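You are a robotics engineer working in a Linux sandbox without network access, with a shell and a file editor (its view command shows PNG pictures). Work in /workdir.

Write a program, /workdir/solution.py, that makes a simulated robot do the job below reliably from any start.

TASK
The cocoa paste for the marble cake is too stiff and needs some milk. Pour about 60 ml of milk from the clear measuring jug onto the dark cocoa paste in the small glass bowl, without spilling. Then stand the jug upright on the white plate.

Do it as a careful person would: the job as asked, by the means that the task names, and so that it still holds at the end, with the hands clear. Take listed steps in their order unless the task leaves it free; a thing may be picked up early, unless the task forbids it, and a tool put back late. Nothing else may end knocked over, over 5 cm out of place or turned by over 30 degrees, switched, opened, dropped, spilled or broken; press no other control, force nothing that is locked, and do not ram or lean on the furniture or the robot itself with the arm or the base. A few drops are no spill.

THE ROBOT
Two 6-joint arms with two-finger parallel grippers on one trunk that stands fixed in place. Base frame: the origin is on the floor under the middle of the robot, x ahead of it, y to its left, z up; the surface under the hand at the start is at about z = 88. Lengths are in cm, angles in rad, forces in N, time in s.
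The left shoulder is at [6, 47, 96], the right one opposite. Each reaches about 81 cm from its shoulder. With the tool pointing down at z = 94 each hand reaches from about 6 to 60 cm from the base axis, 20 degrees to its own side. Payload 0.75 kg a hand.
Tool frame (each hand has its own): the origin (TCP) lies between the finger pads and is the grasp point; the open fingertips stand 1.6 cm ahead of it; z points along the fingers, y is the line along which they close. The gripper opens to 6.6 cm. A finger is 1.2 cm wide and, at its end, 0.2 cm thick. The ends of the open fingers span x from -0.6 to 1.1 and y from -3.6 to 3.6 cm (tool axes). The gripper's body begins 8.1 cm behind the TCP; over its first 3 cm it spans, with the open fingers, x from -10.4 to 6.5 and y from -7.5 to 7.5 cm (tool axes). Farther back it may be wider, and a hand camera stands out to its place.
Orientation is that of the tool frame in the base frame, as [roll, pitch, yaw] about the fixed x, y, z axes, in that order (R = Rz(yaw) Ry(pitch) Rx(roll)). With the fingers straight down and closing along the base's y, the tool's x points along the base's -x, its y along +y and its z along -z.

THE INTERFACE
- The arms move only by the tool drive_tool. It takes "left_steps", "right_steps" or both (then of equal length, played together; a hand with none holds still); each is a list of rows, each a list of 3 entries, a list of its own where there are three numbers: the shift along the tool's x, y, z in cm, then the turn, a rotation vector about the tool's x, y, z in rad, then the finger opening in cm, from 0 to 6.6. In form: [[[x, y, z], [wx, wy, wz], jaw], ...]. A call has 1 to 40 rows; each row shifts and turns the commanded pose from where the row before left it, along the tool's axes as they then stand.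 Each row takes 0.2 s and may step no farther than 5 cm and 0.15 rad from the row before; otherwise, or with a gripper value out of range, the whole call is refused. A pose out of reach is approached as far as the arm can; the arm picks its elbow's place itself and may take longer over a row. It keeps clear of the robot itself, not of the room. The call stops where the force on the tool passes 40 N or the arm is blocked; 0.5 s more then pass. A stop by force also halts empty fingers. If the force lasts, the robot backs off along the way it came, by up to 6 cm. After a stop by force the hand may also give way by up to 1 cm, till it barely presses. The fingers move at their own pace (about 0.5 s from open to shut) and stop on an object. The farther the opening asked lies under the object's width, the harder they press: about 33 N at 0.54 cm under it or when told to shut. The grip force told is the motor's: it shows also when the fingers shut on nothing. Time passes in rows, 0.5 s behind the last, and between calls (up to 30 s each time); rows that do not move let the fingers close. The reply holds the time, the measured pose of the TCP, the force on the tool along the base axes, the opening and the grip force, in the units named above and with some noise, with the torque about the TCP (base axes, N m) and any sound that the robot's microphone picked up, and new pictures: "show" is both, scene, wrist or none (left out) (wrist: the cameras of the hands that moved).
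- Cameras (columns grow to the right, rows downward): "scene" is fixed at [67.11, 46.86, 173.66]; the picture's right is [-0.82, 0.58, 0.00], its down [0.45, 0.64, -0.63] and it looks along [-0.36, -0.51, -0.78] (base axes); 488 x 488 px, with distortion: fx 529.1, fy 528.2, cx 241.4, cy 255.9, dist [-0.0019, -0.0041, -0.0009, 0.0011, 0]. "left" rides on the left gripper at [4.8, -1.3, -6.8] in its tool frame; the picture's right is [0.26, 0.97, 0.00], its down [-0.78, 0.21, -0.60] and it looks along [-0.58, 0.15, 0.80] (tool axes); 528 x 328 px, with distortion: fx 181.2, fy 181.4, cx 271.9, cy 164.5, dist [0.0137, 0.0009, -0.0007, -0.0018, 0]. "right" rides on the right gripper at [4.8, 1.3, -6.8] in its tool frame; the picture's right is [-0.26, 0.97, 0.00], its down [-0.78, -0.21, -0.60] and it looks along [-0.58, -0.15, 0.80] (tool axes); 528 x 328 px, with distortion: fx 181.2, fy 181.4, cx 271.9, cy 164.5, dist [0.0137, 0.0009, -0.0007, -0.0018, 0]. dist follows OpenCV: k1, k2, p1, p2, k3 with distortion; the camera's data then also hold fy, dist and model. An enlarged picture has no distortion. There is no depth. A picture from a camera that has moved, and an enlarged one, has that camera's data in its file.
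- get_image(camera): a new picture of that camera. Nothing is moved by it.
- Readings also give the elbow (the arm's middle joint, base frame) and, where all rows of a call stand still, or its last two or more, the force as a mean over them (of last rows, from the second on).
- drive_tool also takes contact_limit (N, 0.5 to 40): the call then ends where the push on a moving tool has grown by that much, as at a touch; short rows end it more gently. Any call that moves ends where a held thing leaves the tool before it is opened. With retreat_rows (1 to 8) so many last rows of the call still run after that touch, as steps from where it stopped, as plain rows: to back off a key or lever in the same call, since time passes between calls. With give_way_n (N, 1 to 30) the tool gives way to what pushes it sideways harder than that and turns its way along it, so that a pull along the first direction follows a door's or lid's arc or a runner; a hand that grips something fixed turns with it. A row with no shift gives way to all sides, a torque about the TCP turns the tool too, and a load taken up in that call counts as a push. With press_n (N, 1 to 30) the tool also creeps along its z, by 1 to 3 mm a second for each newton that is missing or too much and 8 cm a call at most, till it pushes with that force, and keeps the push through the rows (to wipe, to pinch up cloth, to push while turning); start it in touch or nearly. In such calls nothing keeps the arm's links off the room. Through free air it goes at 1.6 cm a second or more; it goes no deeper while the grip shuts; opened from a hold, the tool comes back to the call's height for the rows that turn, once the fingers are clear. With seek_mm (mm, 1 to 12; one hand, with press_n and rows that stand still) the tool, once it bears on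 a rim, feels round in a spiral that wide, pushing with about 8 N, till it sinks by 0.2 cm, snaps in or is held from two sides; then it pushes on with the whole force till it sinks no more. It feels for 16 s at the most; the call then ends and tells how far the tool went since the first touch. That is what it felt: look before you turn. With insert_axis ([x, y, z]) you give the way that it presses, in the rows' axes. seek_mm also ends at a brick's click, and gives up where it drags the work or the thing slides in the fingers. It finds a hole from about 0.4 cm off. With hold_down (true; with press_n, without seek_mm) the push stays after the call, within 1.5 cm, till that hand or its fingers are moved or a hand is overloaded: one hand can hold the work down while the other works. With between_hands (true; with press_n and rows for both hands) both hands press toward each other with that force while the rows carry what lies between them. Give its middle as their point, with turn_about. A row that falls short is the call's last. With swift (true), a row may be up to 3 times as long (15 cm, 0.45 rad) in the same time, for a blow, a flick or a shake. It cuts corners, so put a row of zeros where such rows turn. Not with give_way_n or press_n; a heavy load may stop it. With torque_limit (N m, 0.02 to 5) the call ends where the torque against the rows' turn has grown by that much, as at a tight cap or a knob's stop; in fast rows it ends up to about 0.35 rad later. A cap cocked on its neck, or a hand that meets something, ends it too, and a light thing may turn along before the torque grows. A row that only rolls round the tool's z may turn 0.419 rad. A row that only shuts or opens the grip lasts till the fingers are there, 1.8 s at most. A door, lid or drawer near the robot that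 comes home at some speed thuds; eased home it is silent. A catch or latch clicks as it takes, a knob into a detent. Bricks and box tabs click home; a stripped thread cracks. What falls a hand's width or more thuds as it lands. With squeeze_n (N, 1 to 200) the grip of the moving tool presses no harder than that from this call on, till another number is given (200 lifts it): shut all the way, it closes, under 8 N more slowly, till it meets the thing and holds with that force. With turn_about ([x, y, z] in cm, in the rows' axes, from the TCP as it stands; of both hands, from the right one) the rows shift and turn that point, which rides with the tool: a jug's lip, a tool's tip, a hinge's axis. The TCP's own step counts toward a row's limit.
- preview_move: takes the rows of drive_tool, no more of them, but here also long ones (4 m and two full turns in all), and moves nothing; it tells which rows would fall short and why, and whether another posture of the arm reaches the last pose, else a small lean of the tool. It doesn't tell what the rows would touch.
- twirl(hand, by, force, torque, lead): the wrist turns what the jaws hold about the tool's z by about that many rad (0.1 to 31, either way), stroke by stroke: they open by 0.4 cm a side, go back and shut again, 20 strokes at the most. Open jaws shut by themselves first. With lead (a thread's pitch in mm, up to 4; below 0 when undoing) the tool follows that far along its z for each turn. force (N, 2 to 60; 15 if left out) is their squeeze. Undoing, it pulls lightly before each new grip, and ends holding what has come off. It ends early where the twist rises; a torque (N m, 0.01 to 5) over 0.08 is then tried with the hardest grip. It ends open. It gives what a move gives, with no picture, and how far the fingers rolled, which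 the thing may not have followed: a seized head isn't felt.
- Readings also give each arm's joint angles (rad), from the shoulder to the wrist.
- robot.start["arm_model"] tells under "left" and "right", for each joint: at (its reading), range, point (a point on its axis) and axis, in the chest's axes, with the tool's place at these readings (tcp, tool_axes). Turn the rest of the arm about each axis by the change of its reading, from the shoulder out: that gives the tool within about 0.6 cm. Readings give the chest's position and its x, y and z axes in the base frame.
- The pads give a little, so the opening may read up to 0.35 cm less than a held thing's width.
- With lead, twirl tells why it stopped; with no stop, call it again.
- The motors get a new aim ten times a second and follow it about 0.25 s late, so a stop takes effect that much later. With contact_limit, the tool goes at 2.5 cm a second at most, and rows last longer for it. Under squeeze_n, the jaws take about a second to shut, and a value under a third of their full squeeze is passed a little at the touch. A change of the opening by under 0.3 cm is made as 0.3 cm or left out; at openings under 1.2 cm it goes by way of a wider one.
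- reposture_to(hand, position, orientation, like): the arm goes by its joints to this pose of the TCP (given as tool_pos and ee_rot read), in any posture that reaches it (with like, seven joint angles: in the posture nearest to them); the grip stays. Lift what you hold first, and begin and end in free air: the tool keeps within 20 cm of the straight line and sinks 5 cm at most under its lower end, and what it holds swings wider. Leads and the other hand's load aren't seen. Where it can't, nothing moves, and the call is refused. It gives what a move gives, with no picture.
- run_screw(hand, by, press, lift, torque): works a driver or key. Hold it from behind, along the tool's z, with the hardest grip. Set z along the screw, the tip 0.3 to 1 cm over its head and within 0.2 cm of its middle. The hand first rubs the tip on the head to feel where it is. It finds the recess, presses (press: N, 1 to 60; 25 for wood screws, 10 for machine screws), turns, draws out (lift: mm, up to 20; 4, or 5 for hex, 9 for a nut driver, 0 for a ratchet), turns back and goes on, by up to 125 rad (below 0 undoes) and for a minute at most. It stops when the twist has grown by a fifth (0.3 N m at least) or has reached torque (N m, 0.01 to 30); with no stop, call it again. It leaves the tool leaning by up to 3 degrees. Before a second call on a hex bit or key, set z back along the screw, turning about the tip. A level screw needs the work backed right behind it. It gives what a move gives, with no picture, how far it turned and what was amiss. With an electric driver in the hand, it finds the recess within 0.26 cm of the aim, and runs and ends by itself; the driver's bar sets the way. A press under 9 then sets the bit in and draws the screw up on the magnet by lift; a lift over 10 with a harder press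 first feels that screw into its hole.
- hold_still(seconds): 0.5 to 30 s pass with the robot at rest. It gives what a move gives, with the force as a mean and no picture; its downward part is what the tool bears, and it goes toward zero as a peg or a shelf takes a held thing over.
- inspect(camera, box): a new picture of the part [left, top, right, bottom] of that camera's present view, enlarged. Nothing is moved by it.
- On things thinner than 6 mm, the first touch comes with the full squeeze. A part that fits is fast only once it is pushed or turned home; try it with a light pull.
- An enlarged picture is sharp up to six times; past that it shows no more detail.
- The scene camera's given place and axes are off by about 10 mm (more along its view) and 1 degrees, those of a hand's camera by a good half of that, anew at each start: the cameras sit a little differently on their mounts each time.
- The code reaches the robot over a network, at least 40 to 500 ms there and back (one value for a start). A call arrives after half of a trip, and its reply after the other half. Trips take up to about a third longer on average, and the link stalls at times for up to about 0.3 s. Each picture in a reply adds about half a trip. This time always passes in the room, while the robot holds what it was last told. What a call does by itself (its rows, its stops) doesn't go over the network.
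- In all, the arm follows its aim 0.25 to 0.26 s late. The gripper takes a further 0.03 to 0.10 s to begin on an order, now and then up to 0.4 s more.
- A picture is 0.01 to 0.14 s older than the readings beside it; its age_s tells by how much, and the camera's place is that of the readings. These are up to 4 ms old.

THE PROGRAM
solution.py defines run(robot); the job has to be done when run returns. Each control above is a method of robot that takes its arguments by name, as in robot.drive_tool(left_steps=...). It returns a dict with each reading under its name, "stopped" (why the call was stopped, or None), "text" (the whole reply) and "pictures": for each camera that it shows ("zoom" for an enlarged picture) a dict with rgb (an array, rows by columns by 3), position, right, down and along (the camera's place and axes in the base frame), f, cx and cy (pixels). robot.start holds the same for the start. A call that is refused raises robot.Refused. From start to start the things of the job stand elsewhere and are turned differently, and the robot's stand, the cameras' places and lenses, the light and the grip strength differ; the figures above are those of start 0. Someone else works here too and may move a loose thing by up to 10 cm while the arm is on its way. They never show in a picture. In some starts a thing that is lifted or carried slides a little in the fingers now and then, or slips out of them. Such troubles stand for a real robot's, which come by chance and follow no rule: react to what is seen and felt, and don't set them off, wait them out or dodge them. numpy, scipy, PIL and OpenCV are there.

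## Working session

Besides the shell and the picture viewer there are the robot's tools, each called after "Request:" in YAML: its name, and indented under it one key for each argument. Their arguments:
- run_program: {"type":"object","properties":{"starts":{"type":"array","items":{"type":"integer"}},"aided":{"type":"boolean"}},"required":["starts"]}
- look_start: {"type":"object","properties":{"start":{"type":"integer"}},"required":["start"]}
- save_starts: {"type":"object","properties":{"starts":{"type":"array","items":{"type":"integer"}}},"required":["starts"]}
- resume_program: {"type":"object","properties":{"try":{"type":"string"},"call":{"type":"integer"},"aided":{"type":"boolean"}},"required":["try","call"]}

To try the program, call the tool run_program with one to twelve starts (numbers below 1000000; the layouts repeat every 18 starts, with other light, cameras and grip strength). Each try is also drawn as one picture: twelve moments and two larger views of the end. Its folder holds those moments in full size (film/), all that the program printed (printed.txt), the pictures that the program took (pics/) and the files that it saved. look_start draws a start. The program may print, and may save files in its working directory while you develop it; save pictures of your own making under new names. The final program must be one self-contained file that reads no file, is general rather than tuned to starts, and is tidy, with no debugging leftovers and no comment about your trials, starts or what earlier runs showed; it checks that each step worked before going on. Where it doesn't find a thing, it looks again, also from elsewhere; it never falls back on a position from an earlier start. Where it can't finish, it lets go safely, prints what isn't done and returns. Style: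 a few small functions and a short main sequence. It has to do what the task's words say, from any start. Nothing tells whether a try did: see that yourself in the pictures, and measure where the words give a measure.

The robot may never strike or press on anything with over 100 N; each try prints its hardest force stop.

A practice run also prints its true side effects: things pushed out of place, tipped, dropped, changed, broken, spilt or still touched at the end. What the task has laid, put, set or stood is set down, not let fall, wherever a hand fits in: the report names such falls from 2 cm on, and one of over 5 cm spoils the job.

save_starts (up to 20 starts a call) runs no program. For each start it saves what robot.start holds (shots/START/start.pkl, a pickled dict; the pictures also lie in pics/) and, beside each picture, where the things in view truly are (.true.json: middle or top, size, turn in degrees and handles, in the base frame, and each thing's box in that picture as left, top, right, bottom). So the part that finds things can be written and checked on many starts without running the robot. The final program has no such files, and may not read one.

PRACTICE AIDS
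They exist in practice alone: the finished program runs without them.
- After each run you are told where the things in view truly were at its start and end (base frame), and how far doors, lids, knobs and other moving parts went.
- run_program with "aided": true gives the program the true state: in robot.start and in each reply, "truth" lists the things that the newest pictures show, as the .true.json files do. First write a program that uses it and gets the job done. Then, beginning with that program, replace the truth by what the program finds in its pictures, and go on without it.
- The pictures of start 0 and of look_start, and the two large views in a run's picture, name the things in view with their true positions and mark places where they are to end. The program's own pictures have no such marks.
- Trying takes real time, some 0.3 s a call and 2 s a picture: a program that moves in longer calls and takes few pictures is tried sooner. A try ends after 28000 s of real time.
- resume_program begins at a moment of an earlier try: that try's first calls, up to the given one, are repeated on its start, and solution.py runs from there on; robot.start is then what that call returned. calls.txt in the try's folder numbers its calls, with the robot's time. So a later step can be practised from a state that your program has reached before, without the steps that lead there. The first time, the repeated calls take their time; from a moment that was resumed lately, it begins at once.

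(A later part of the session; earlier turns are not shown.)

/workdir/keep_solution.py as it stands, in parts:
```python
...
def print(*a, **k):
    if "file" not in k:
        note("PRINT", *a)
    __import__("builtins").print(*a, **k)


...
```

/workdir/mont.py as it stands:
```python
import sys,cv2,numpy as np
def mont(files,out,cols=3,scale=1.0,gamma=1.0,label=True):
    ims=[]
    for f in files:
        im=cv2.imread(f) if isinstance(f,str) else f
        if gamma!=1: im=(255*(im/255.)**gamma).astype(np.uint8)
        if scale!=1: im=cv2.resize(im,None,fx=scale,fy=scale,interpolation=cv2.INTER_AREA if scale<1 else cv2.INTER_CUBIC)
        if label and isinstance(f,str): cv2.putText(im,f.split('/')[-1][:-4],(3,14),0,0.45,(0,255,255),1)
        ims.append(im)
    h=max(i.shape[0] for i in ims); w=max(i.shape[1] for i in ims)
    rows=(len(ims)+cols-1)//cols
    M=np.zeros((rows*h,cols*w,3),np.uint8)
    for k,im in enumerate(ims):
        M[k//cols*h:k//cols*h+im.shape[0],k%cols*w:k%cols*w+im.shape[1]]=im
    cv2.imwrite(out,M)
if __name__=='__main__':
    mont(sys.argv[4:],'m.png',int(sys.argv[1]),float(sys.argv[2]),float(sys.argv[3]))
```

Request:
run_program:
  starts: [303,12,5,10,45,53]
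  aided: true

```text
start 303: the program ran to its end; ended at 307 s after 182 calls; force stops 0; side effects: none; picture: runs/032_start303/film.png
truly, at the start (base frame, cm): measuring jug middle [36.9, 4.9, 95.2], turned -80.0 degrees; small glass bowl middle [37.0, -19.1, 92.5], turned 4.0 degrees; side plate middle [64.0, 6.0, 89.0], turned -90.0 degrees; whisk middle [53.5, 26.0, 90.7], turned -87.0 degrees; kitchen scale middle [50.0, 70.0, 88.9], turned -88.0 degrees
truly, at the end (base frame, cm): measuring jug middle [63.2, 5.4, 95.9], turned -150.0 degrees; small glass bowl middle [37.0, -19.1, 92.5], turned 4.0 degrees; side plate middle [64.0, 6.0, 89.0], turned -90.0 degrees; oven glove middle [35.6, -86.9, 89.4], turned -86.0 degrees; kitchen scale middle [50.0, 70.0, 88.9], turned -88.0 degrees
truly, parts that move: baking cupboard drawer slides from 0 (shut) to 475 (open) mm: 0 at the start, 0 to 0 on the way, 0 at the end
Trying again: the jug is not before the hand.
Trying again: the bowl has been moved.
Poured 58 ml.
Trying again: the plate has been moved.

start 12: the program ran to its end; ended at 510 s after 247 calls; force stops 0; side effects: none; picture: runs/032_start12/film.png
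truly, at the start (base frame, cm): measuring jug middle [48.3, 9.7, 95.2], turned 89.0 degrees; small glass bowl middle [42.9, -12.0, 92.5], turned -16.0 degrees; side plate middle [69.0, 21.0, 89.0], turned -90.0 degrees; oven glove middle [40.7, -71.9, 89.4], turned -86.0 degrees
truly, at the end (base frame, cm): measuring jug middle [68.0, 19.7, 95.9], turned -140.0 degrees; small glass bowl middle [42.9, -12.0, 92.5], turned -16.0 degrees; side plate middle [69.0, 21.0, 89.0], turned -90.0 degrees; oven glove middle [40.7, -71.9, 89.4], turned -86.0 degrees; kitchen scale tare button middle [46.6, 79.2, 89.9], slid to -0.0 (shut 0.0, open 0.2)
truly, parts that move: kitchen scale tare button slides from 0 (shut) to 2 (open) mm: -0 at the start, -0 to -0 on the way, -0 at the end; baking cupboard drawer slides from 0 (shut) to 475 (open) mm: 0 at the start, 0 to 0 on the way, 0 at the end
Trying again: the jug has been moved.
Trying again: the bowl has been moved.
Poured 58 ml.
Trying again: the plate has been moved.

start 5: the program ran to its end; ended at 385 s after 200 calls; force stops 0; side effects: none; picture: runs/032_start5/film.png
truly, at the start (base frame, cm): measuring jug middle [37.3, 11.7, 95.2], turned -173.0 degrees; small glass bowl middle [44.0, -9.8, 92.5], turned -45.0 degrees; side plate middle [69.0, 11.0, 89.0], turned -90.0 degrees
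truly, at the end (base frame, cm): measuring jug middle [68.0, 10.3, 95.9], turned -150.0 degrees; small glass bowl middle [44.0, -9.8, 92.5], turned -45.0 degrees; side plate middle [69.0, 11.0, 89.0], turned -90.0 degrees; oven glove middle [40.6, -81.9, 89.4], turned -86.0 degrees; kitchen scale tare button middle [46.6, 69.2, 89.9], slid to -0.0 (shut 0.0, open 0.2); kitchen scale middle [55.0, 75.0, 88.9], turned -88.0 degrees
truly, parts that move: kitchen scale tare button slides from 0 (shut) to 2 (open) mm: -0 at the start, -0 to -0 on the way, -0 at the end; baking cupboard drawer slides from 0 (shut) to 475 (open) mm: 0 at the start, 0 to 0 on the way, 0 at the end
Trying again: the jug has been moved.
Trying again: the bowl has been moved.
Poured 60 ml.
Trying again: the plate has been moved.

start 10: the program ran to its end; ended at 348 s after 168 calls; force stops 0; side effects: none; picture: runs/032_start10/film.png
truly, at the start (base frame, cm): measuring jug middle [33.7, 11.8, 95.2], turned -97.0 degrees; small glass bowl middle [32.7, -21.1, 92.5], turned -81.0 degrees; side plate middle [64.0, 6.0, 89.0], turned -90.0 degrees; whisk middle [53.5, 26.0, 90.7], turned -87.0 degrees
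truly, at the end (base frame, cm): measuring jug middle [62.8, 5.7, 95.9], turned -149.0 degrees; small glass bowl middle [32.7, -21.1, 92.5], turned -81.0 degrees; side plate middle [64.0, 6.0, 89.0], turned -90.0 degrees; oven glove middle [35.6, -86.9, 89.4], turned -86.0 degrees; kitchen scale tare button middle [41.6, 64.2, 89.9], slid to -0.0 (shut 0.0, open 0.2); kitchen scale middle [50.0, 70.0, 88.9], turned -88.0 degrees
truly, parts that move: kitchen scale tare button slides from 0 (shut) to 2 (open) mm: -0 at the start, -0 to -0 on the way, -0 at the end; baking cupboard drawer slides from 0 (shut) to 475 (open) mm: 0 at the start, 0 to 0 on the way, 0 at the end
Trying again: the jug has been moved.
Trying again: the bowl has been moved.
Poured 61 ml.
Trying again: the plate has been moved.

start 45: the program ran to its end; ended at 394 s after 195 calls; force stops 0; side effects: jug tipped; spilled 36 ml or g; jug was dropped, not set down; something was spilt; picture: runs/032_start45/film.png
truly, at the start (base frame, cm): measuring jug middle [44.3, 11.1, 95.2], turned 92.0 degrees; small glass bowl middle [42.7, -14.7, 92.5], turned -102.0 degrees; side plate middle [64.0, 16.0, 89.0], turned -90.0 degrees
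truly, at the end (base frame, cm): measuring jug middle [51.4, 5.0, 93.6], turned -78.0 degrees; small glass bowl middle [42.7, -14.7, 92.5], turned -102.0 degrees; side plate middle [64.0, 16.1, 89.0], turned -89.0 degrees; kitchen scale tare button middle [41.6, 74.2, 89.9], slid to -0.0 (shut 0.0, open 0.2); kitchen scale middle [50.0, 80.0, 88.9], turned -88.0 degrees
truly, parts that move: kitchen scale tare button slides from 0 (shut) to 2 (open) mm: -0 at the start, -0 to -0 on the way, -0 at the end; baking cupboard drawer slides from 0 (shut) to 475 (open) mm: 0 at the start, 0 to 0 on the way, 0 at the end
Trying again: the jug has been moved.
Trying again: the left arm was stopped in row 40 (left hand): the held thing left the tool; the commanded pose is now the measured one.
Trying again: the jug is not to be seen.
Trying again: the jug is not to be seen.
Trying again: the jug is not to be seen.
Trying again: the jug is not to be seen.
Trying again: the jug is not to be seen.
Trying again: the jug is not to be seen.
Trying again: the jug is not to be seen.
Trying again: the jug is not to be seen.
Not done: pouring the milk and standing the jug on the plate.

start 53: the program ran to its end; ended at 349 s after 200 calls; force stops 0; side effects: none; picture: runs/032_start53/film.png
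truly, at the start (base frame, cm): measuring jug middle [38.1, 9.7, 95.2], turned 22.0 degrees; small glass bowl middle [38.9, -21.7, 92.5], turned 159.0 degrees; side plate middle [64.0, 6.0, 89.0], turned -90.0 degrees; whisk middle [53.5, 26.0, 90.7], turned -87.0 degrees
truly, at the end (base frame, cm): measuring jug middle [63.0, 5.2, 95.9], turned -149.0 degrees; small glass bowl middle [38.9, -21.7, 92.5], turned 159.0 degrees; side plate middle [64.0, 6.0, 89.0], turned -90.0 degrees; oven glove middle [35.6, -86.9, 89.4], turned -86.0 degrees; kitchen scale tare button middle [41.6, 64.2, 89.9], slid to -0.0 (shut 0.0, open 0.2); kitchen scale middle [50.0, 70.0, 88.9], turned -88.0 degrees
truly, parts that move: kitchen scale tare button slides from 0 (shut) to 2 (open) mm: -0 at the start, -0 to -0 on the way, -0 at the end; baking cupboard drawer slides from 0 (shut) to 475 (open) mm: 0 at the start, 0 to 0 on the way, 0 at the end; top tool cabinet drawer slides from 0 (shut) to 475 (open) mm: 0 at the start, 0 to 0 on the way, 0 at the end
Trying again: the jug is not before the hand.
Trying again: the bowl has been moved.
Poured 63 ml.
Trying again: the plate has been moved.
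```

```bash
cd /workdir && cut -c1-260 runs/032_start45/dev.txt | head -90
```

```text
   0.0 survey
   1.8     jaw left 3.6 gap 3.60 [ 26.47  11.95 117.62] TRUE [44.3, 11.1, 95.2] yaw 92.0 tilt 0 z [88.0, 102.5]
  12.2     jaw right 3.6 gap 3.60 [ 26.97 -10.73 117.7 ] TRUE [44.3, 11.1, 95.2] yaw 92.0 tilt 0 z [88.0, 102.5]
  20.4   o001 plate [60.87 16.32 89.38] 0.86 TRUE [64.0, 16.0, 89.0] yaw -90.0 tilt 0 z [88.0, 90.0]
  20.4   o002 fit_st [41.4   9.69 89.56] yaw 93.8 tilt 0.9 ml 128.4 g 0.86 w 0.79 moved 0.1 1deg TRUE [44.3, 11.1, 95.2] yaw 92.0 tilt 0 z [88.0, 102.5]
  20.4   o003 bowl [ 40.27 -15.09  88.19] 0.89 TRUE [42.7, -14.7, 92.5] yaw -102.0 tilt 0 z [88.0, 97.0]
  20.4 FAKE jug believed off by [4.19 5.07 0.  ]
  20.4 pick_up Grip(hand='left', side=-1, pitch=np.float64(0.4363323129985824))
  30.4   o004 bowl [ 40.27 -15.1   88.2 ] 0.88 TRUE [42.7, -14.7, 92.5] yaw -102.0 tilt 0 z [88.0, 97.0]
  30.4   o005 aim_at [43.25  7.49 89.02] yaw 88.2 tilt 2.4 ml 136.6 g 0.69 w 0.49 moved 7.5 3deg TRUE [44.3, 11.1, 95.2] yaw 92.0 tilt 0 z [88.0, 102.5]
  34.0   o006 fit_st [41.41  9.73 87.98] yaw 93.3 tilt 0.8 ml 126.1 g 0.88 w 0.79 moved 0.5 1deg TRUE [44.3, 11.1, 95.2] yaw 92.0 tilt 0 z [88.0, 102.5]
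  34.0 PRINT Trying again: the jug has been moved.
  34.0 let_go
  34.0 withdraw
  36.6     jaw left 3.6 gap 3.60 [32.45 18.03 99.87] TRUE [44.3, 11.1, 95.2] yaw 92.0 tilt 0 z [88.0, 102.5]
  45.6 look_round
  45.6   o007 bowl [ 40.27 -15.09  88.2 ] 0.88 TRUE [42.7, -14.7, 92.5] yaw -102.0 tilt 0 z [88.0, 97.0]
  45.6   o008 plate [60.84 16.26 87.87] 0.86 TRUE [64.0, 16.0, 89.0] yaw -90.0 tilt 0 z [88.0, 90.0]
  45.6   o009 fit_st [41.43  9.85 87.85] yaw 94.1 tilt 0.8 ml 130.9 g 0.86 w 0.78 moved 0.2 1deg TRUE [44.3, 11.1, 95.2] yaw 92.0 tilt 0 z [88.0, 102.5]
  45.6 pick_up Grip(hand='left', side=-1, pitch=np.float64(0.4363323129985824))
  56.5   o010 bowl [ 40.27 -15.1   88.2 ] 0.89 TRUE [42.7, -14.7, 92.5] yaw -102.0 tilt 0 z [88.0, 97.0]
  56.5   o011 aim_at [43.01  7.38 88.29] yaw 92.9 tilt 2.3 ml 137.3 g 0.79 w 0.72 moved 2.7 3deg TRUE [44.3, 11.1, 95.2] yaw 92.0 tilt 0 z [88.0, 102.5]
  59.2   o012 fit_st [41.39  9.69 88.03] yaw 93.7 tilt 1.1 ml 124.8 g 0.87 w 0.79 moved 0.1 1deg TRUE [44.3, 11.1, 95.2] yaw 92.0 tilt 0 z [88.0, 102.5]
  59.2   o013 aim_at [43.04  7.68 88.13] yaw 92.2 tilt 2.9 ml 130.9 g 0.64 w 0.79 moved 0.5 1deg TRUE [44.3, 11.1, 95.2] yaw 92.0 tilt 0 z [88.0, 102.5]
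  64.5     settle 1 calls, off 0.20 [ 0.2  -0.04  0.04] lead [-0.06  0.08 -0.67] 1.0deg F [0.5, -3.8, 4.8] gap 3.60
  64.5   o014 aim_at [43.84  7.92 87.55] yaw 92.7 tilt 1.8 ml 115.0 g 0.40 w 0.01 moved 0.9 1deg TRUE [44.3, 11.1, 95.2] yaw 92.0 tilt 0 z [88.0, 102.5]
  68.0     settle 3 calls, off 0.11 [ 0.08  0.   -0.07] lead [ 0.04 -0.34 -0.17] 0.3deg F [-4.0, 13.5, 0.6] gap 3.60
  68.0   o015 aim_at [43.6   8.04 87.63] yaw 92.6 tilt 1.5 ml 108.5 g 0.40 w 0.18 moved 0.2 1deg TRUE [44.3, 11.1, 95.2] yaw 92.0 tilt 0 z [88.0, 102.5]
  71.6     settle 2 calls, off 0.08 [ 0.03 -0.06  0.05] lead [ 0.18 -0.27 -0.35] 0.4deg F [-8.9, 10.5, 2.4] gap 3.58
  73.4     jaw left 0.0 gap 0.98 [43.32 17.67 96.65] TRUE [45.4, 10.4, 95.3] yaw 87.0 tilt 0 z [88.0, 102.5]
  73.4   o016 align_ [42.3   9.17 87.93] yaw 88.6 tilt 1.0 ml 127.2 g 0.83 w 0.78 moved 1.3 4deg TRUE [45.4, 10.4, 95.3] yaw 87.0 tilt 0 z [88.0, 102.5]
  73.4 carry [31.2  11.94 88.  ] yaw 0.0 tilt 0.0 6.0
  73.4   o017 bowl [ 40.61 -15.53  88.19] 0.88 TRUE [42.7, -14.7, 92.5] yaw -102.0 tilt 0 z [88.0, 97.0]
  87.0 STOPPED time: 87.0
left_tool_pos: [44.06, 9.4, 114.43]
left_ee_rot: [-3.058, 1.141, 1.993]
left_contact_force: [1.2, -2.6, 1.3]
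left_ft_torque: [0.07, -0.15, 0.11]
left_finger_gap: 0.0
left_finger_force: 17.1
left_joint angles: [0.565, 0.077, 0.0, 1.587, 1.019, 0.73, -1.164]
left_elbow: [12.89, 42.59, 125.49]
right_tool_pos: [24.93, -80.62, 121.78]
right_ee_rot: [3.098, 1.101, 2.059]
right_contact_force: [1.8, -1.0, 2.8]
right_ft_torque: [0.32, 0.22, -0.02]
right_finger_gap: 3.6
right_finger_force: 0.1
right_joint angles: [-1.079, -0.485, 0.0, 1.871, 0.066, 0.656, -0.052]
right_elbow: [1.9, -39.3, 125
  87.0 SOUND heard: thud
  87.8 PRINT Trying again: the left arm was stopped in row 40 (left hand): the held thing left the tool; the commanded pose is now the measured one.
  87.8 let_go
  87.8 withdraw
  90.5     jaw left 3.6 gap 3.60 [ 44.13   9.39 113.95] TRUE [51.5, 5.1, 93.6] yaw -78.0 tilt 77 z [82.7, 104.6]
 103.2 look_round
 103.2   o018 bowl [ 40.59 -15.54  88.21] 0.88 TRUE [42.7, -14.7, 92.5] yaw -102.0 tilt 0 z [88.0, 97.0]
 103.2   o019 plate [61.18 15.96 87.8 ] 0.68 TRUE [64.0, 16.0, 89.0] yaw -89.0 tilt 0 z [88.0, 90.0]
 103.2   o020 fit_st [35.47  5.62 87.48] yaw -48.5 tilt 0.6 ml 115.1 g 0.18 w 0.01 moved 0.2 1deg TRUE [51.5, 5.1, 93.6] yaw -78.0 tilt 77 z [82.7, 104.6]
 103.2   o021 fit_st [46.92  6.48 90.26] yaw 85.1 tilt 0.8 ml 140.9 g 0.31 w 0.19 moved 0.2 1deg TRUE [51.5, 5.1, 93.6] yaw -78.0 tilt 77 z [82.7, 104.6]
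 103.2   o022 fit_st [43.8   8.68 87.68] yaw 76.7 tilt 0.3 ml 117.7 g 0.28 w 0.11 moved 0.1 1deg TRUE [51.5, 5.1, 93.6] yaw -78.0 tilt 77 z [82.7, 104.6]
 113.8   o023 fit_st [33.39  6.61 86.47] yaw -5.9 tilt 0.5 ml 115.0 g 0.20 w 0.00 moved 0.1 0deg TRUE [51.5, 5.1, 93.6] yaw -78.0 tilt 77 z [82.7, 104.6]
 113.8   o024 fit_st [46.29 -0.17 87.16] yaw 32.2 tilt 0.4 ml 121.2 g 0.27 w 0.08 moved 0.1 0deg TRUE [51.5, 5.1, 93.6] yaw -78.0 tilt 77 z [82.7, 104.6]
 113.8   o025 fit_st [33.36 -0.91 87.86] yaw 10.3 tilt 0.2 ml 114.9 g 0.23 w 0.01 moved 0.2 1deg TRUE [51.5, 5.1, 93.6] yaw -78.0 tilt 77 z [82.7, 104.6]
 128.8   o026 fit_st [35.22  5.84 87.69] yaw -3.5 tilt 0.5 ml 115.0 g 0.15 w 0.00 moved 0.0 0deg TRUE [51.5, 5.1, 93.6] yaw -78.0 tilt 77 z [82.7, 104.6]
 128.8   o027 fit_st [50.63 10.33 88.47] yaw -34.0 tilt 2.4 ml 108.2 g 0.30 w 0.20 moved 0.2 2deg TRUE [51.5, 5.1, 93.6] yaw -78.0 tilt 77 z [82.7, 104.6]
 128.8   o028 fit_st [30.59  4.63 88.18] yaw 118.5 tilt 0.8 ml 115.0 g 0.17 w 0.01 moved 0.0 2deg TRUE [51.5, 5.1, 93.6] yaw -78.0 tilt 78 z [82.7, 104.6]
 138.1 PRINT Trying again: the jug is not to be seen.
 138.1 let_go
 138.1 look_round
 138.1   o029 bowl [ 40.6  -15.53  88.19] 0.89 TRUE [42.7, -14.7, 92.5] yaw -102.0 tilt 0 z [88.0, 97.0]
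 138.1   o030 plate [61.19 15.96 87.8 ] 0.69 TRUE [64.0, 16.0, 89.0] yaw -89.0 tilt 0 z [88.0, 90.0]
 138.1   o031 fit_st [35.15  5.47 87.46] yaw -46.4 tilt 0.6 ml 115.0 g 0.18 w 0.01 moved 0.2 1deg TRUE [51.5, 5.1, 93.6] yaw -78.0 tilt 78 z [82.7, 104.6]
 138.1   o032 fit_st [46.92  6.66 90.04] yaw 84.5 tilt 0.9 ml 143.5 g 0.30 w 0.18 moved 0.1 1deg TRUE [51.5, 5.1, 93.6] yaw -78.0 tilt 78 z [82.7, 104.6]
 138.1   o033 fit_st [42.06  5.92 87.06] yaw 167.5 tilt 0.7 ml 123.7 g 0.20 w 0.08 moved 0.2 0deg TRUE [51.5, 5.1, 93.6] yaw -78.0 tilt 78 z [82.7, 104.6]
 148.9   o034 fit_st [33.82  6.13 86.07] yaw -5.5 tilt 0.1 ml 115.0 g 0.19 w 0.01 moved 0.1 1deg TRUE [51.5, 5.1, 93.6] yaw -78.0 tilt 78 z [82.7, 104.6]
 148.9   o035 fit_st [46.51 -0.53 87.25] yaw 36.4 tilt 1.1 ml 117.0 g 0.28 w 0.07 moved 0.1 1deg TRUE [51.5, 5.1, 93.6] yaw -78.0 tilt 78 z [82.7, 104.6]
 148.9   o036 fit_st [33.58 -0.87 88.06] yaw -29.8 tilt 0.8 ml 115.1 g 0.25 w 0.01 moved 0.1 0deg TRUE [51.5, 5.1, 93.6] yaw -78.0 tilt 78 z [82.7, 104.6]
 164.6   o037 fit_st [35.41  6.06 88.11] yaw -7.5 tilt 0.3 ml 115.0 g 0.15 w 0.01 moved 0.1 0deg TRUE [51.5, 5.1, 93.6] yaw -78.0 tilt 78 z [82.7, 104.6]
 164.6   o038 fit_st [49.35  8.16 89.52] yaw 129.8 tilt 0.4 ml 133.0 g 0.27 w 0.20 moved 0.1 1deg TRUE [51.5, 5.1, 93.6] yaw -78.0 tilt 78 z [82.7, 104.6]
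 164.6   o039 fit_st [30.36  7.85 88.5 ] yaw 129.9 tilt 0.4 ml 115.0 g 0.18 w 0.01 moved 0.1 0deg TRUE [51.5, 5.1, 93.6] yaw -78.0 tilt 78 z [82.7, 104.6]
 173.9 PRINT Trying again: the jug is not to be seen.
 173.9 let_go
 173.9 look_round
 173.9   o040 bowl [ 40.59 -15.55  88.21] 0.89 TRUE [42.7, -14.7, 92.5] yaw -102.0 tilt 0 z [88.0, 97.0]
 173.9   o041 plate [61.19 15.97 87.79] 0.69 TRUE [64.0, 16.0, 89.0] yaw -89.0 tilt 0 z [88.0, 90.0]
 173.9   o042 fit_st [35.49  5.6  87.52] yaw -48.3 tilt 0.2 ml 115.0 g 0.16 w 0.01 moved 0.1 0deg TRUE [51.5, 5.1, 93.6] yaw -78.0 tilt 78 z [82.7, 104.6]
 173.9   o043 fit_st [46.91  7.05 90.09] yaw -132.0 tilt 0.4 ml 117.3 g 0.27 w 0.20 moved 0.1 0deg TRUE [51.5, 5.1, 93.6] yaw -78.0 tilt 78 z [82.7, 104.6]
 173.9   o044 fit_st [47.25  9.64 87.64] yaw 84.2 tilt 1.8 ml 137.5 g 0.28 w 0.19 moved 0.1 1deg TRUE [51.5, 5.1, 93.6] yaw -78.0 tilt 78 z [82.7, 104.6]
 184.2   o045 fit_st [33.75  6.11 86.09] yaw -5.7 tilt 0.4 ml 115.0 g 0.20 w 0.01 moved 0.1 1deg TRUE [51.5, 5.1, 93.6] yaw -78.0 tilt 78 z [82.7, 104.6]
```

View /workdir/runs/032_start45/film.png

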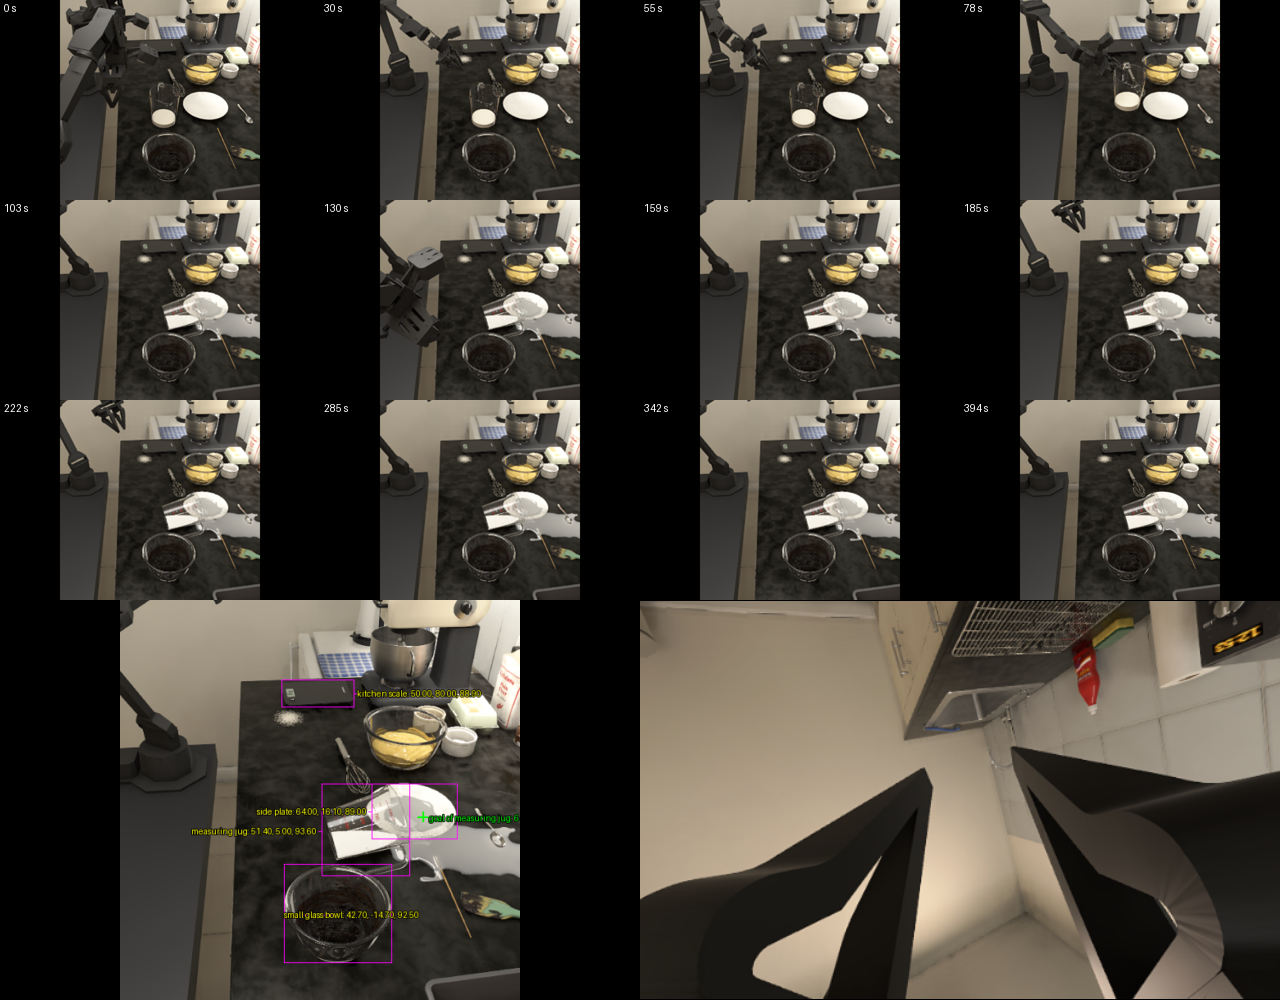

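```bash
cd /workdir && python3 mont.py 3 1.0 0.8 runs/032_start45/o013.jpg runs/032_start45/o014.jpg runs/032_start45/o015.jpg runs/032_start45/g01.jpg runs/032_start53/g01.jpg runs/032_start10/g01.jpg runs/026_start21/g07.jpg runs/026_start21/g08.jpg runs/026_start21/g09.jpg; grep -h "jaw .* 0.0" runs/0{19,2?,3?}_start*/dev.txt | awk '{print $6}' | sort -n | tr '\n' ' '
```

```text
0.57 0.59 0.60 0.60 0.60 0.62 0.62 0.63 0.65 0.65 0.66 0.76 0.76 0.79 0.80 0.80 0.80 0.80 0.81 0.81 0.82 0.82 0.82 0.82 0.82 0.82 0.84 0.84 0.84 0.84 0.84 0.84 0.84 0.85 0.85 0.86 0.86 0.86 0.86 0.86 0.86 0.86 0.86 0.86 0.86 0.86 0.87 0.87 0.87 0.87 0.88 0.88 0.88 0.88 0.88 0.88 0.90 0.91 0.91 0.91 0.92 0.92 0.92 0.92 0.92 0.93 0.93 0.93 0.94 0.94 0.94 0.94 0.94 0.94 0.94 0.94 0.94 0.94 0.94 0.95 0.95 0.95 0.95 0.95 0.95 0.95 0.96 0.96 0.97 0.98 0.98 
```

View /workdir/m.png

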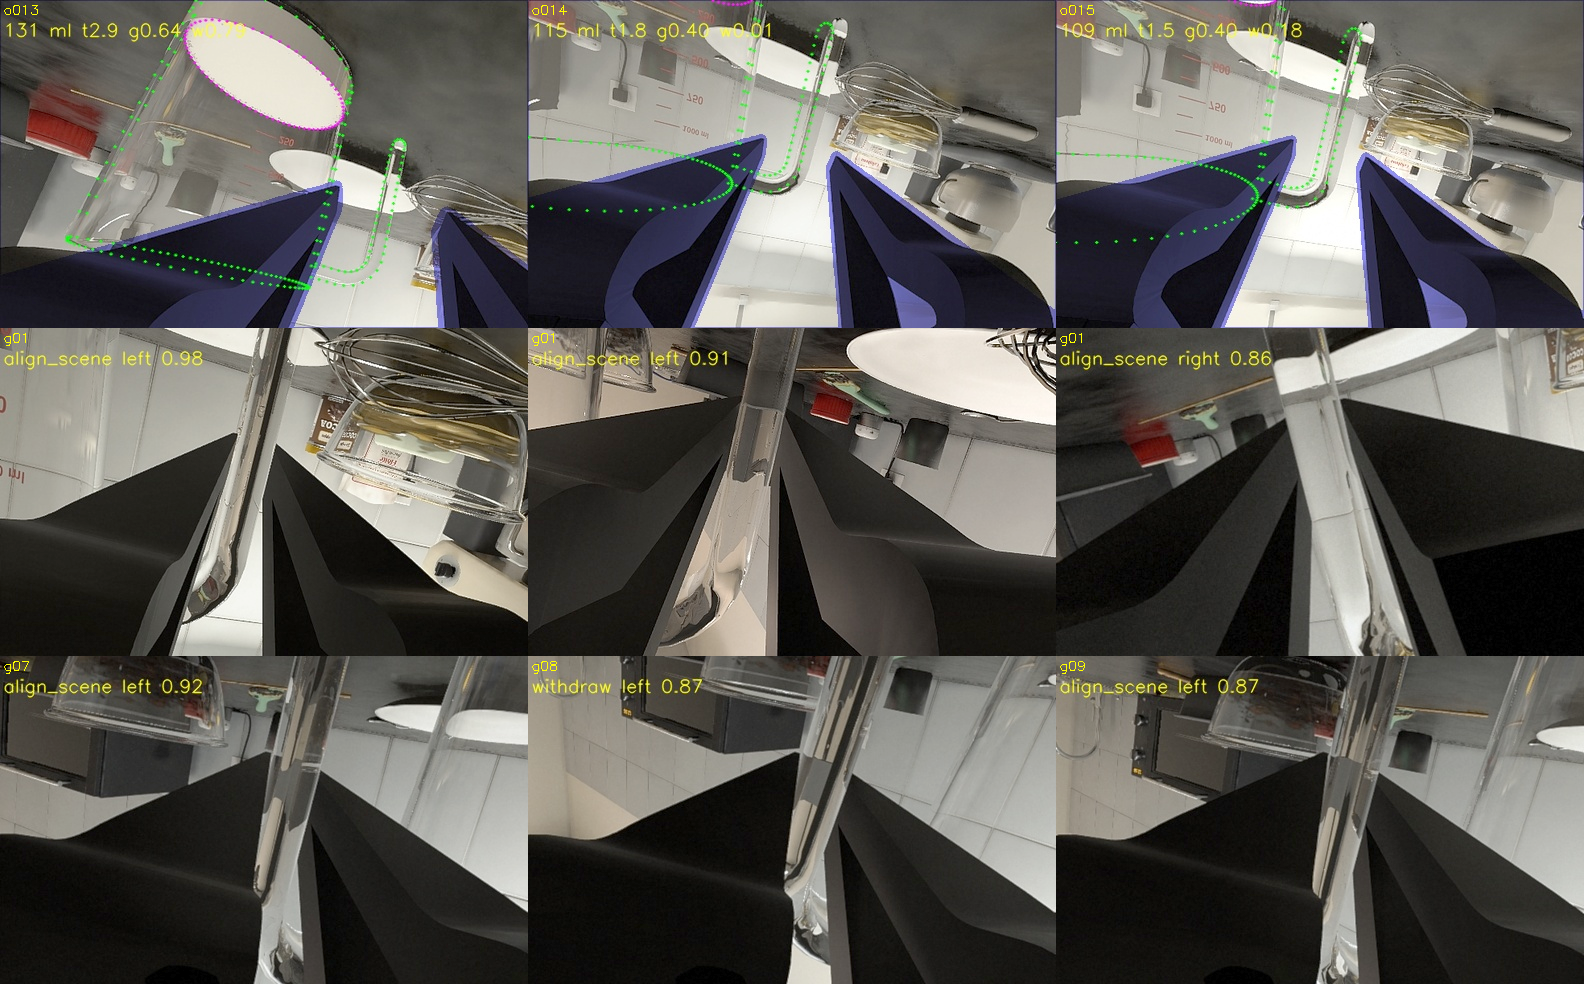

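```bash
cd /workdir && awk '$2>55 && $2<90' runs/032_start45/calls.txt; cp solution.py keep_solution.py; cat > solution.py <<'E'
import cv2
def show(r):
    print(r["time"], r["left_tool_pos"], r["left_ee_rot"], r["left_finger_gap"], [(t["centre"],t["yaw"]) for t in r.get("truth") or [] if t["name"]=="measuring jug"])
def run(robot):
    show(robot.start)
    for i,jaw in enumerate((3.6,2.8,2.0,1.4,0.0)):
        r=robot.drive_tool(left_steps=[[[0,0,0],[0,0,0],jaw]]*4,show="scene")
        show(r)
        cv2.imwrite("c%d.png"%i,robot.inspect(camera="left",box=[140,80,400,260])["pictures"]["zoom"]["rgb"][:,:,::-1])
E
```

```text
24 55.3 s drive_tool
25 56.5 s drive_tool
26 56.5 s inspect
27 57.0 s inspect
28 59.2 s drive_tool
29 59.3 s inspect
30 60.3 s inspect
31 64.5 s drive_tool
32 64.6 s inspect
33 66.0 s drive_tool
34 67.0 s drive_tool
35 68.0 s drive_tool
36 68.1 s inspect
37 70.6 s drive_tool
38 71.6 s drive_tool
39 73.4 s drive_tool
40 73.4 s inspect
41 73.6 s inspect
42 74.5 s inspect
43 77.8 s drive_tool
44 87.0 s drive_tool
45 87.8 s reposture_to
46 87.9 s inspect
47 89.7 s drive_tool
```

Request:
resume_program:
  try: "032_start45"
  call: 38
  aided: true

```text
start 45: the program ran to its end; ended at 80 s after 10 calls; force stops 0; side effects: jug is still touched; picture: runs/033_start45/film.png
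truly, at the start (base frame, cm): measuring jug middle [44.3, 11.1, 95.2], turned 92.0 degrees; small glass bowl middle [42.7, -14.7, 92.5], turned -102.0 degrees; side plate middle [64.0, 16.0, 89.0], turned -90.0 degrees
truly, at the end (base frame, cm): measuring jug middle [45.4, 10.3, 95.3], turned 87.0 degrees; small glass bowl middle [42.7, -14.7, 92.5], turned -102.0 degrees; side plate middle [64.0, 16.0, 89.0], turned -90.0 degrees; whisk middle [53.5, 36.0, 90.7], turned -87.0 degrees; baking cupboard drawer middle [48.6, 0.0, 75.8], slid to 0.0 (shut 0.0, open 47.5); large glass bowl middle [68.0, 40.0, 93.2], turned -90.0 degrees; bamboo skewer middle [65.7, -7.5, 88.2], turned -90.0 degrees; teaspoon middle [80.0, 10.0, 88.7], turned -90.0 degrees
truly, parts that move: kitchen scale tare button slides from 0 (shut) to 2 (open) mm: -0 at the start, -0 to -0 on the way, -0 at the end; baking cupboard drawer slides from 0 (shut) to 475 (open) mm: 0 at the start, 0 to 0 on the way, 0 at the end
71.6 [43.26, 17.7, 96.64] [-3.004, 1.122, -2.974] 3.58 [([45.3, 10.6, 95.2], 87.0)]
73.0 [43.29, 17.68, 96.64] [-3.002, 1.12, -2.969] 3.58 [([45.3, 10.6, 95.3], 87.0)]
74.9 [43.34, 17.6, 96.61] [-3.001, 1.117, -2.974] 2.78 [([45.3, 10.6, 95.2], 87.0)]
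76.7 [43.38, 17.5, 96.63] [-2.993, 1.12, -2.967] 1.98 [([45.3, 10.6, 95.2], 87.0)]
78.2 [43.38, 17.54, 96.59] [-3.011, 1.119, -2.985] 1.38 [([45.3, 10.5, 95.2], 87.0)]
80.0 [43.41, 17.54, 96.59] [-3.009, 1.12, -2.981] 0.98 [([45.4, 10.3, 95.3], 87.0)]
```

```bash
cd /workdir && cp keep_solution.py solution.py; python3 mont.py 3 1.0 0.8 runs/033_start45/c0.png runs/033_start45/c1.png runs/033_start45/c2.png runs/033_start45/c3.png runs/033_start45/c4.png runs/032_start45/o011.jpg
```

```text
(no output)
```

View /workdir/m.png

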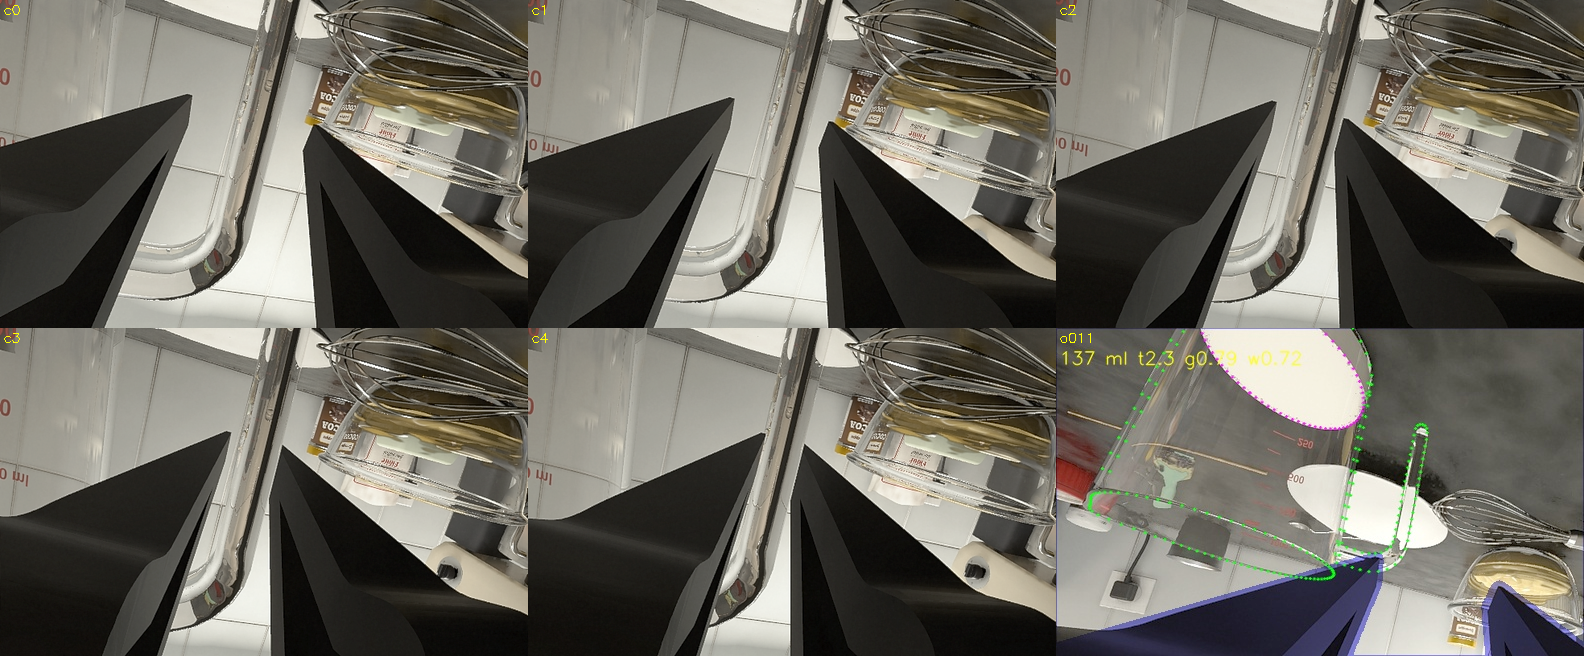

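```bash
cd /workdir && cat > solution.py <<'E'
import cv2
def show(r):
    print(r["time"], r["left_tool_pos"], r["left_ee_rot"], r["left_finger_gap"], r["left_contact_force"], [(t["centre"],t["yaw"]) for t in r.get("truth") or [] if t["name"]=="measuring jug"])
def run(robot):
    show(robot.start)
    show(robot.get_image(camera="scene")|{k:v for k,v in robot.start.items() if k.startswith("left") or k=="time"})
    cv2.imwrite("c0.png",robot.inspect(camera="left",box=[140,80,400,260])["pictures"]["zoom"]["rgb"][:,:,::-1])
    cv2.imwrite("c1.png",robot.inspect(camera="scene",box=[170,170,330,330])["pictures"]["zoom"]["rgb"][:,:,::-1])
E
```

```text
(no output)
```

Request:
resume_program:
  try: "032_start45"
  call: 37
  aided: true

```text
start 45: the program ran to its end; ended at 71 s after 3 calls; force stops 0; side effects: jug is still touched; picture: runs/034_start45/film.png
truly, at the start (base frame, cm): measuring jug middle [44.3, 11.1, 95.2], turned 92.0 degrees; small glass bowl middle [42.7, -14.7, 92.5], turned -102.0 degrees; side plate middle [64.0, 16.0, 89.0], turned -90.0 degrees
truly, at the end (base frame, cm): measuring jug middle [45.2, 10.7, 95.3], turned 88.0 degrees; small glass bowl middle [42.7, -14.7, 92.5], turned -102.0 degrees; side plate middle [64.0, 16.0, 89.0], turned -90.0 degrees; whisk middle [53.5, 36.0, 90.7], turned -87.0 degrees; baking cupboard drawer middle [48.6, 0.0, 75.8], slid to 0.0 (shut 0.0, open 47.5); large glass bowl middle [68.0, 40.0, 93.2], turned -90.0 degrees; bamboo skewer middle [65.7, -7.5, 88.2], turned -90.0 degrees; teaspoon middle [80.0, 10.0, 88.7], turned -90.0 degrees
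truly, parts that move: kitchen scale tare button slides from 0 (shut) to 2 (open) mm: -0 at the start, -0 to -0 on the way, -0 at the end; baking cupboard drawer slides from 0 (shut) to 475 (open) mm: 0 at the start, 0 to 0 on the way, 0 at the end
70.6 [43.09, 17.76, 96.72] [-2.992, 1.122, -2.96] 3.58 [-10.6, 12.2, 2.6] [([45.2, 10.7, 95.3], 88.0)]
70.6 [43.09, 17.76, 96.72] [-2.992, 1.122, -2.96] 3.58 [-10.6, 12.2, 2.6] [([45.2, 10.7, 95.3], 88.0)]
```

Request:
resume_program:
  try: "032_start45"
  call: 35
  aided: true

```text
start 45: the program ran to its end; ended at 68 s after 3 calls; force stops 0; side effects: none; picture: runs/035_start45/film.png
truly, at the start (base frame, cm): measuring jug middle [44.3, 11.1, 95.2], turned 92.0 degrees; small glass bowl middle [42.7, -14.7, 92.5], turned -102.0 degrees; side plate middle [64.0, 16.0, 89.0], turned -90.0 degrees
truly, at the end (base frame, cm): measuring jug middle [44.3, 11.1, 95.2], turned 92.0 degrees; small glass bowl middle [42.7, -14.7, 92.5], turned -102.0 degrees; side plate middle [64.0, 16.0, 89.0], turned -90.0 degrees; whisk middle [53.5, 36.0, 90.7], turned -87.0 degrees; baking cupboard drawer middle [48.6, 0.0, 75.8], slid to 0.0 (shut 0.0, open 47.5); large glass bowl middle [68.0, 40.0, 93.2], turned -90.0 degrees; bamboo skewer middle [65.7, -7.5, 88.2], turned -90.0 degrees; teaspoon middle [80.0, 10.0, 88.7], turned -90.0 degrees
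truly, parts that move: kitchen scale tare button slides from 0 (shut) to 2 (open) mm: -0 at the start, -0 to -0 on the way, -0 at the end; baking cupboard drawer slides from 0 (shut) to 475 (open) mm: 0 at the start, 0 to 0 on the way, 0 at the end
68.0 [39.27, 17.63, 98.25] [-2.99, 1.135, -2.955] 3.6 [-5.2, 13.7, 0.6] [([44.3, 11.1, 95.2], 92.0)]
68.0 [39.27, 17.63, 98.25] [-2.99, 1.135, -2.955] 3.6 [-5.2, 13.7, 0.6] [([44.3, 11.1, 95.2], 92.0)]
```

```bash
cd /workdir && cp keep_solution.py solution.py; python3 mont.py 2 1.4 0.8 runs/035_start45/c0.png runs/034_start45/c0.png runs/035_start45/c1.png runs/034_start45/c1.png
```

```text
(no output)
```

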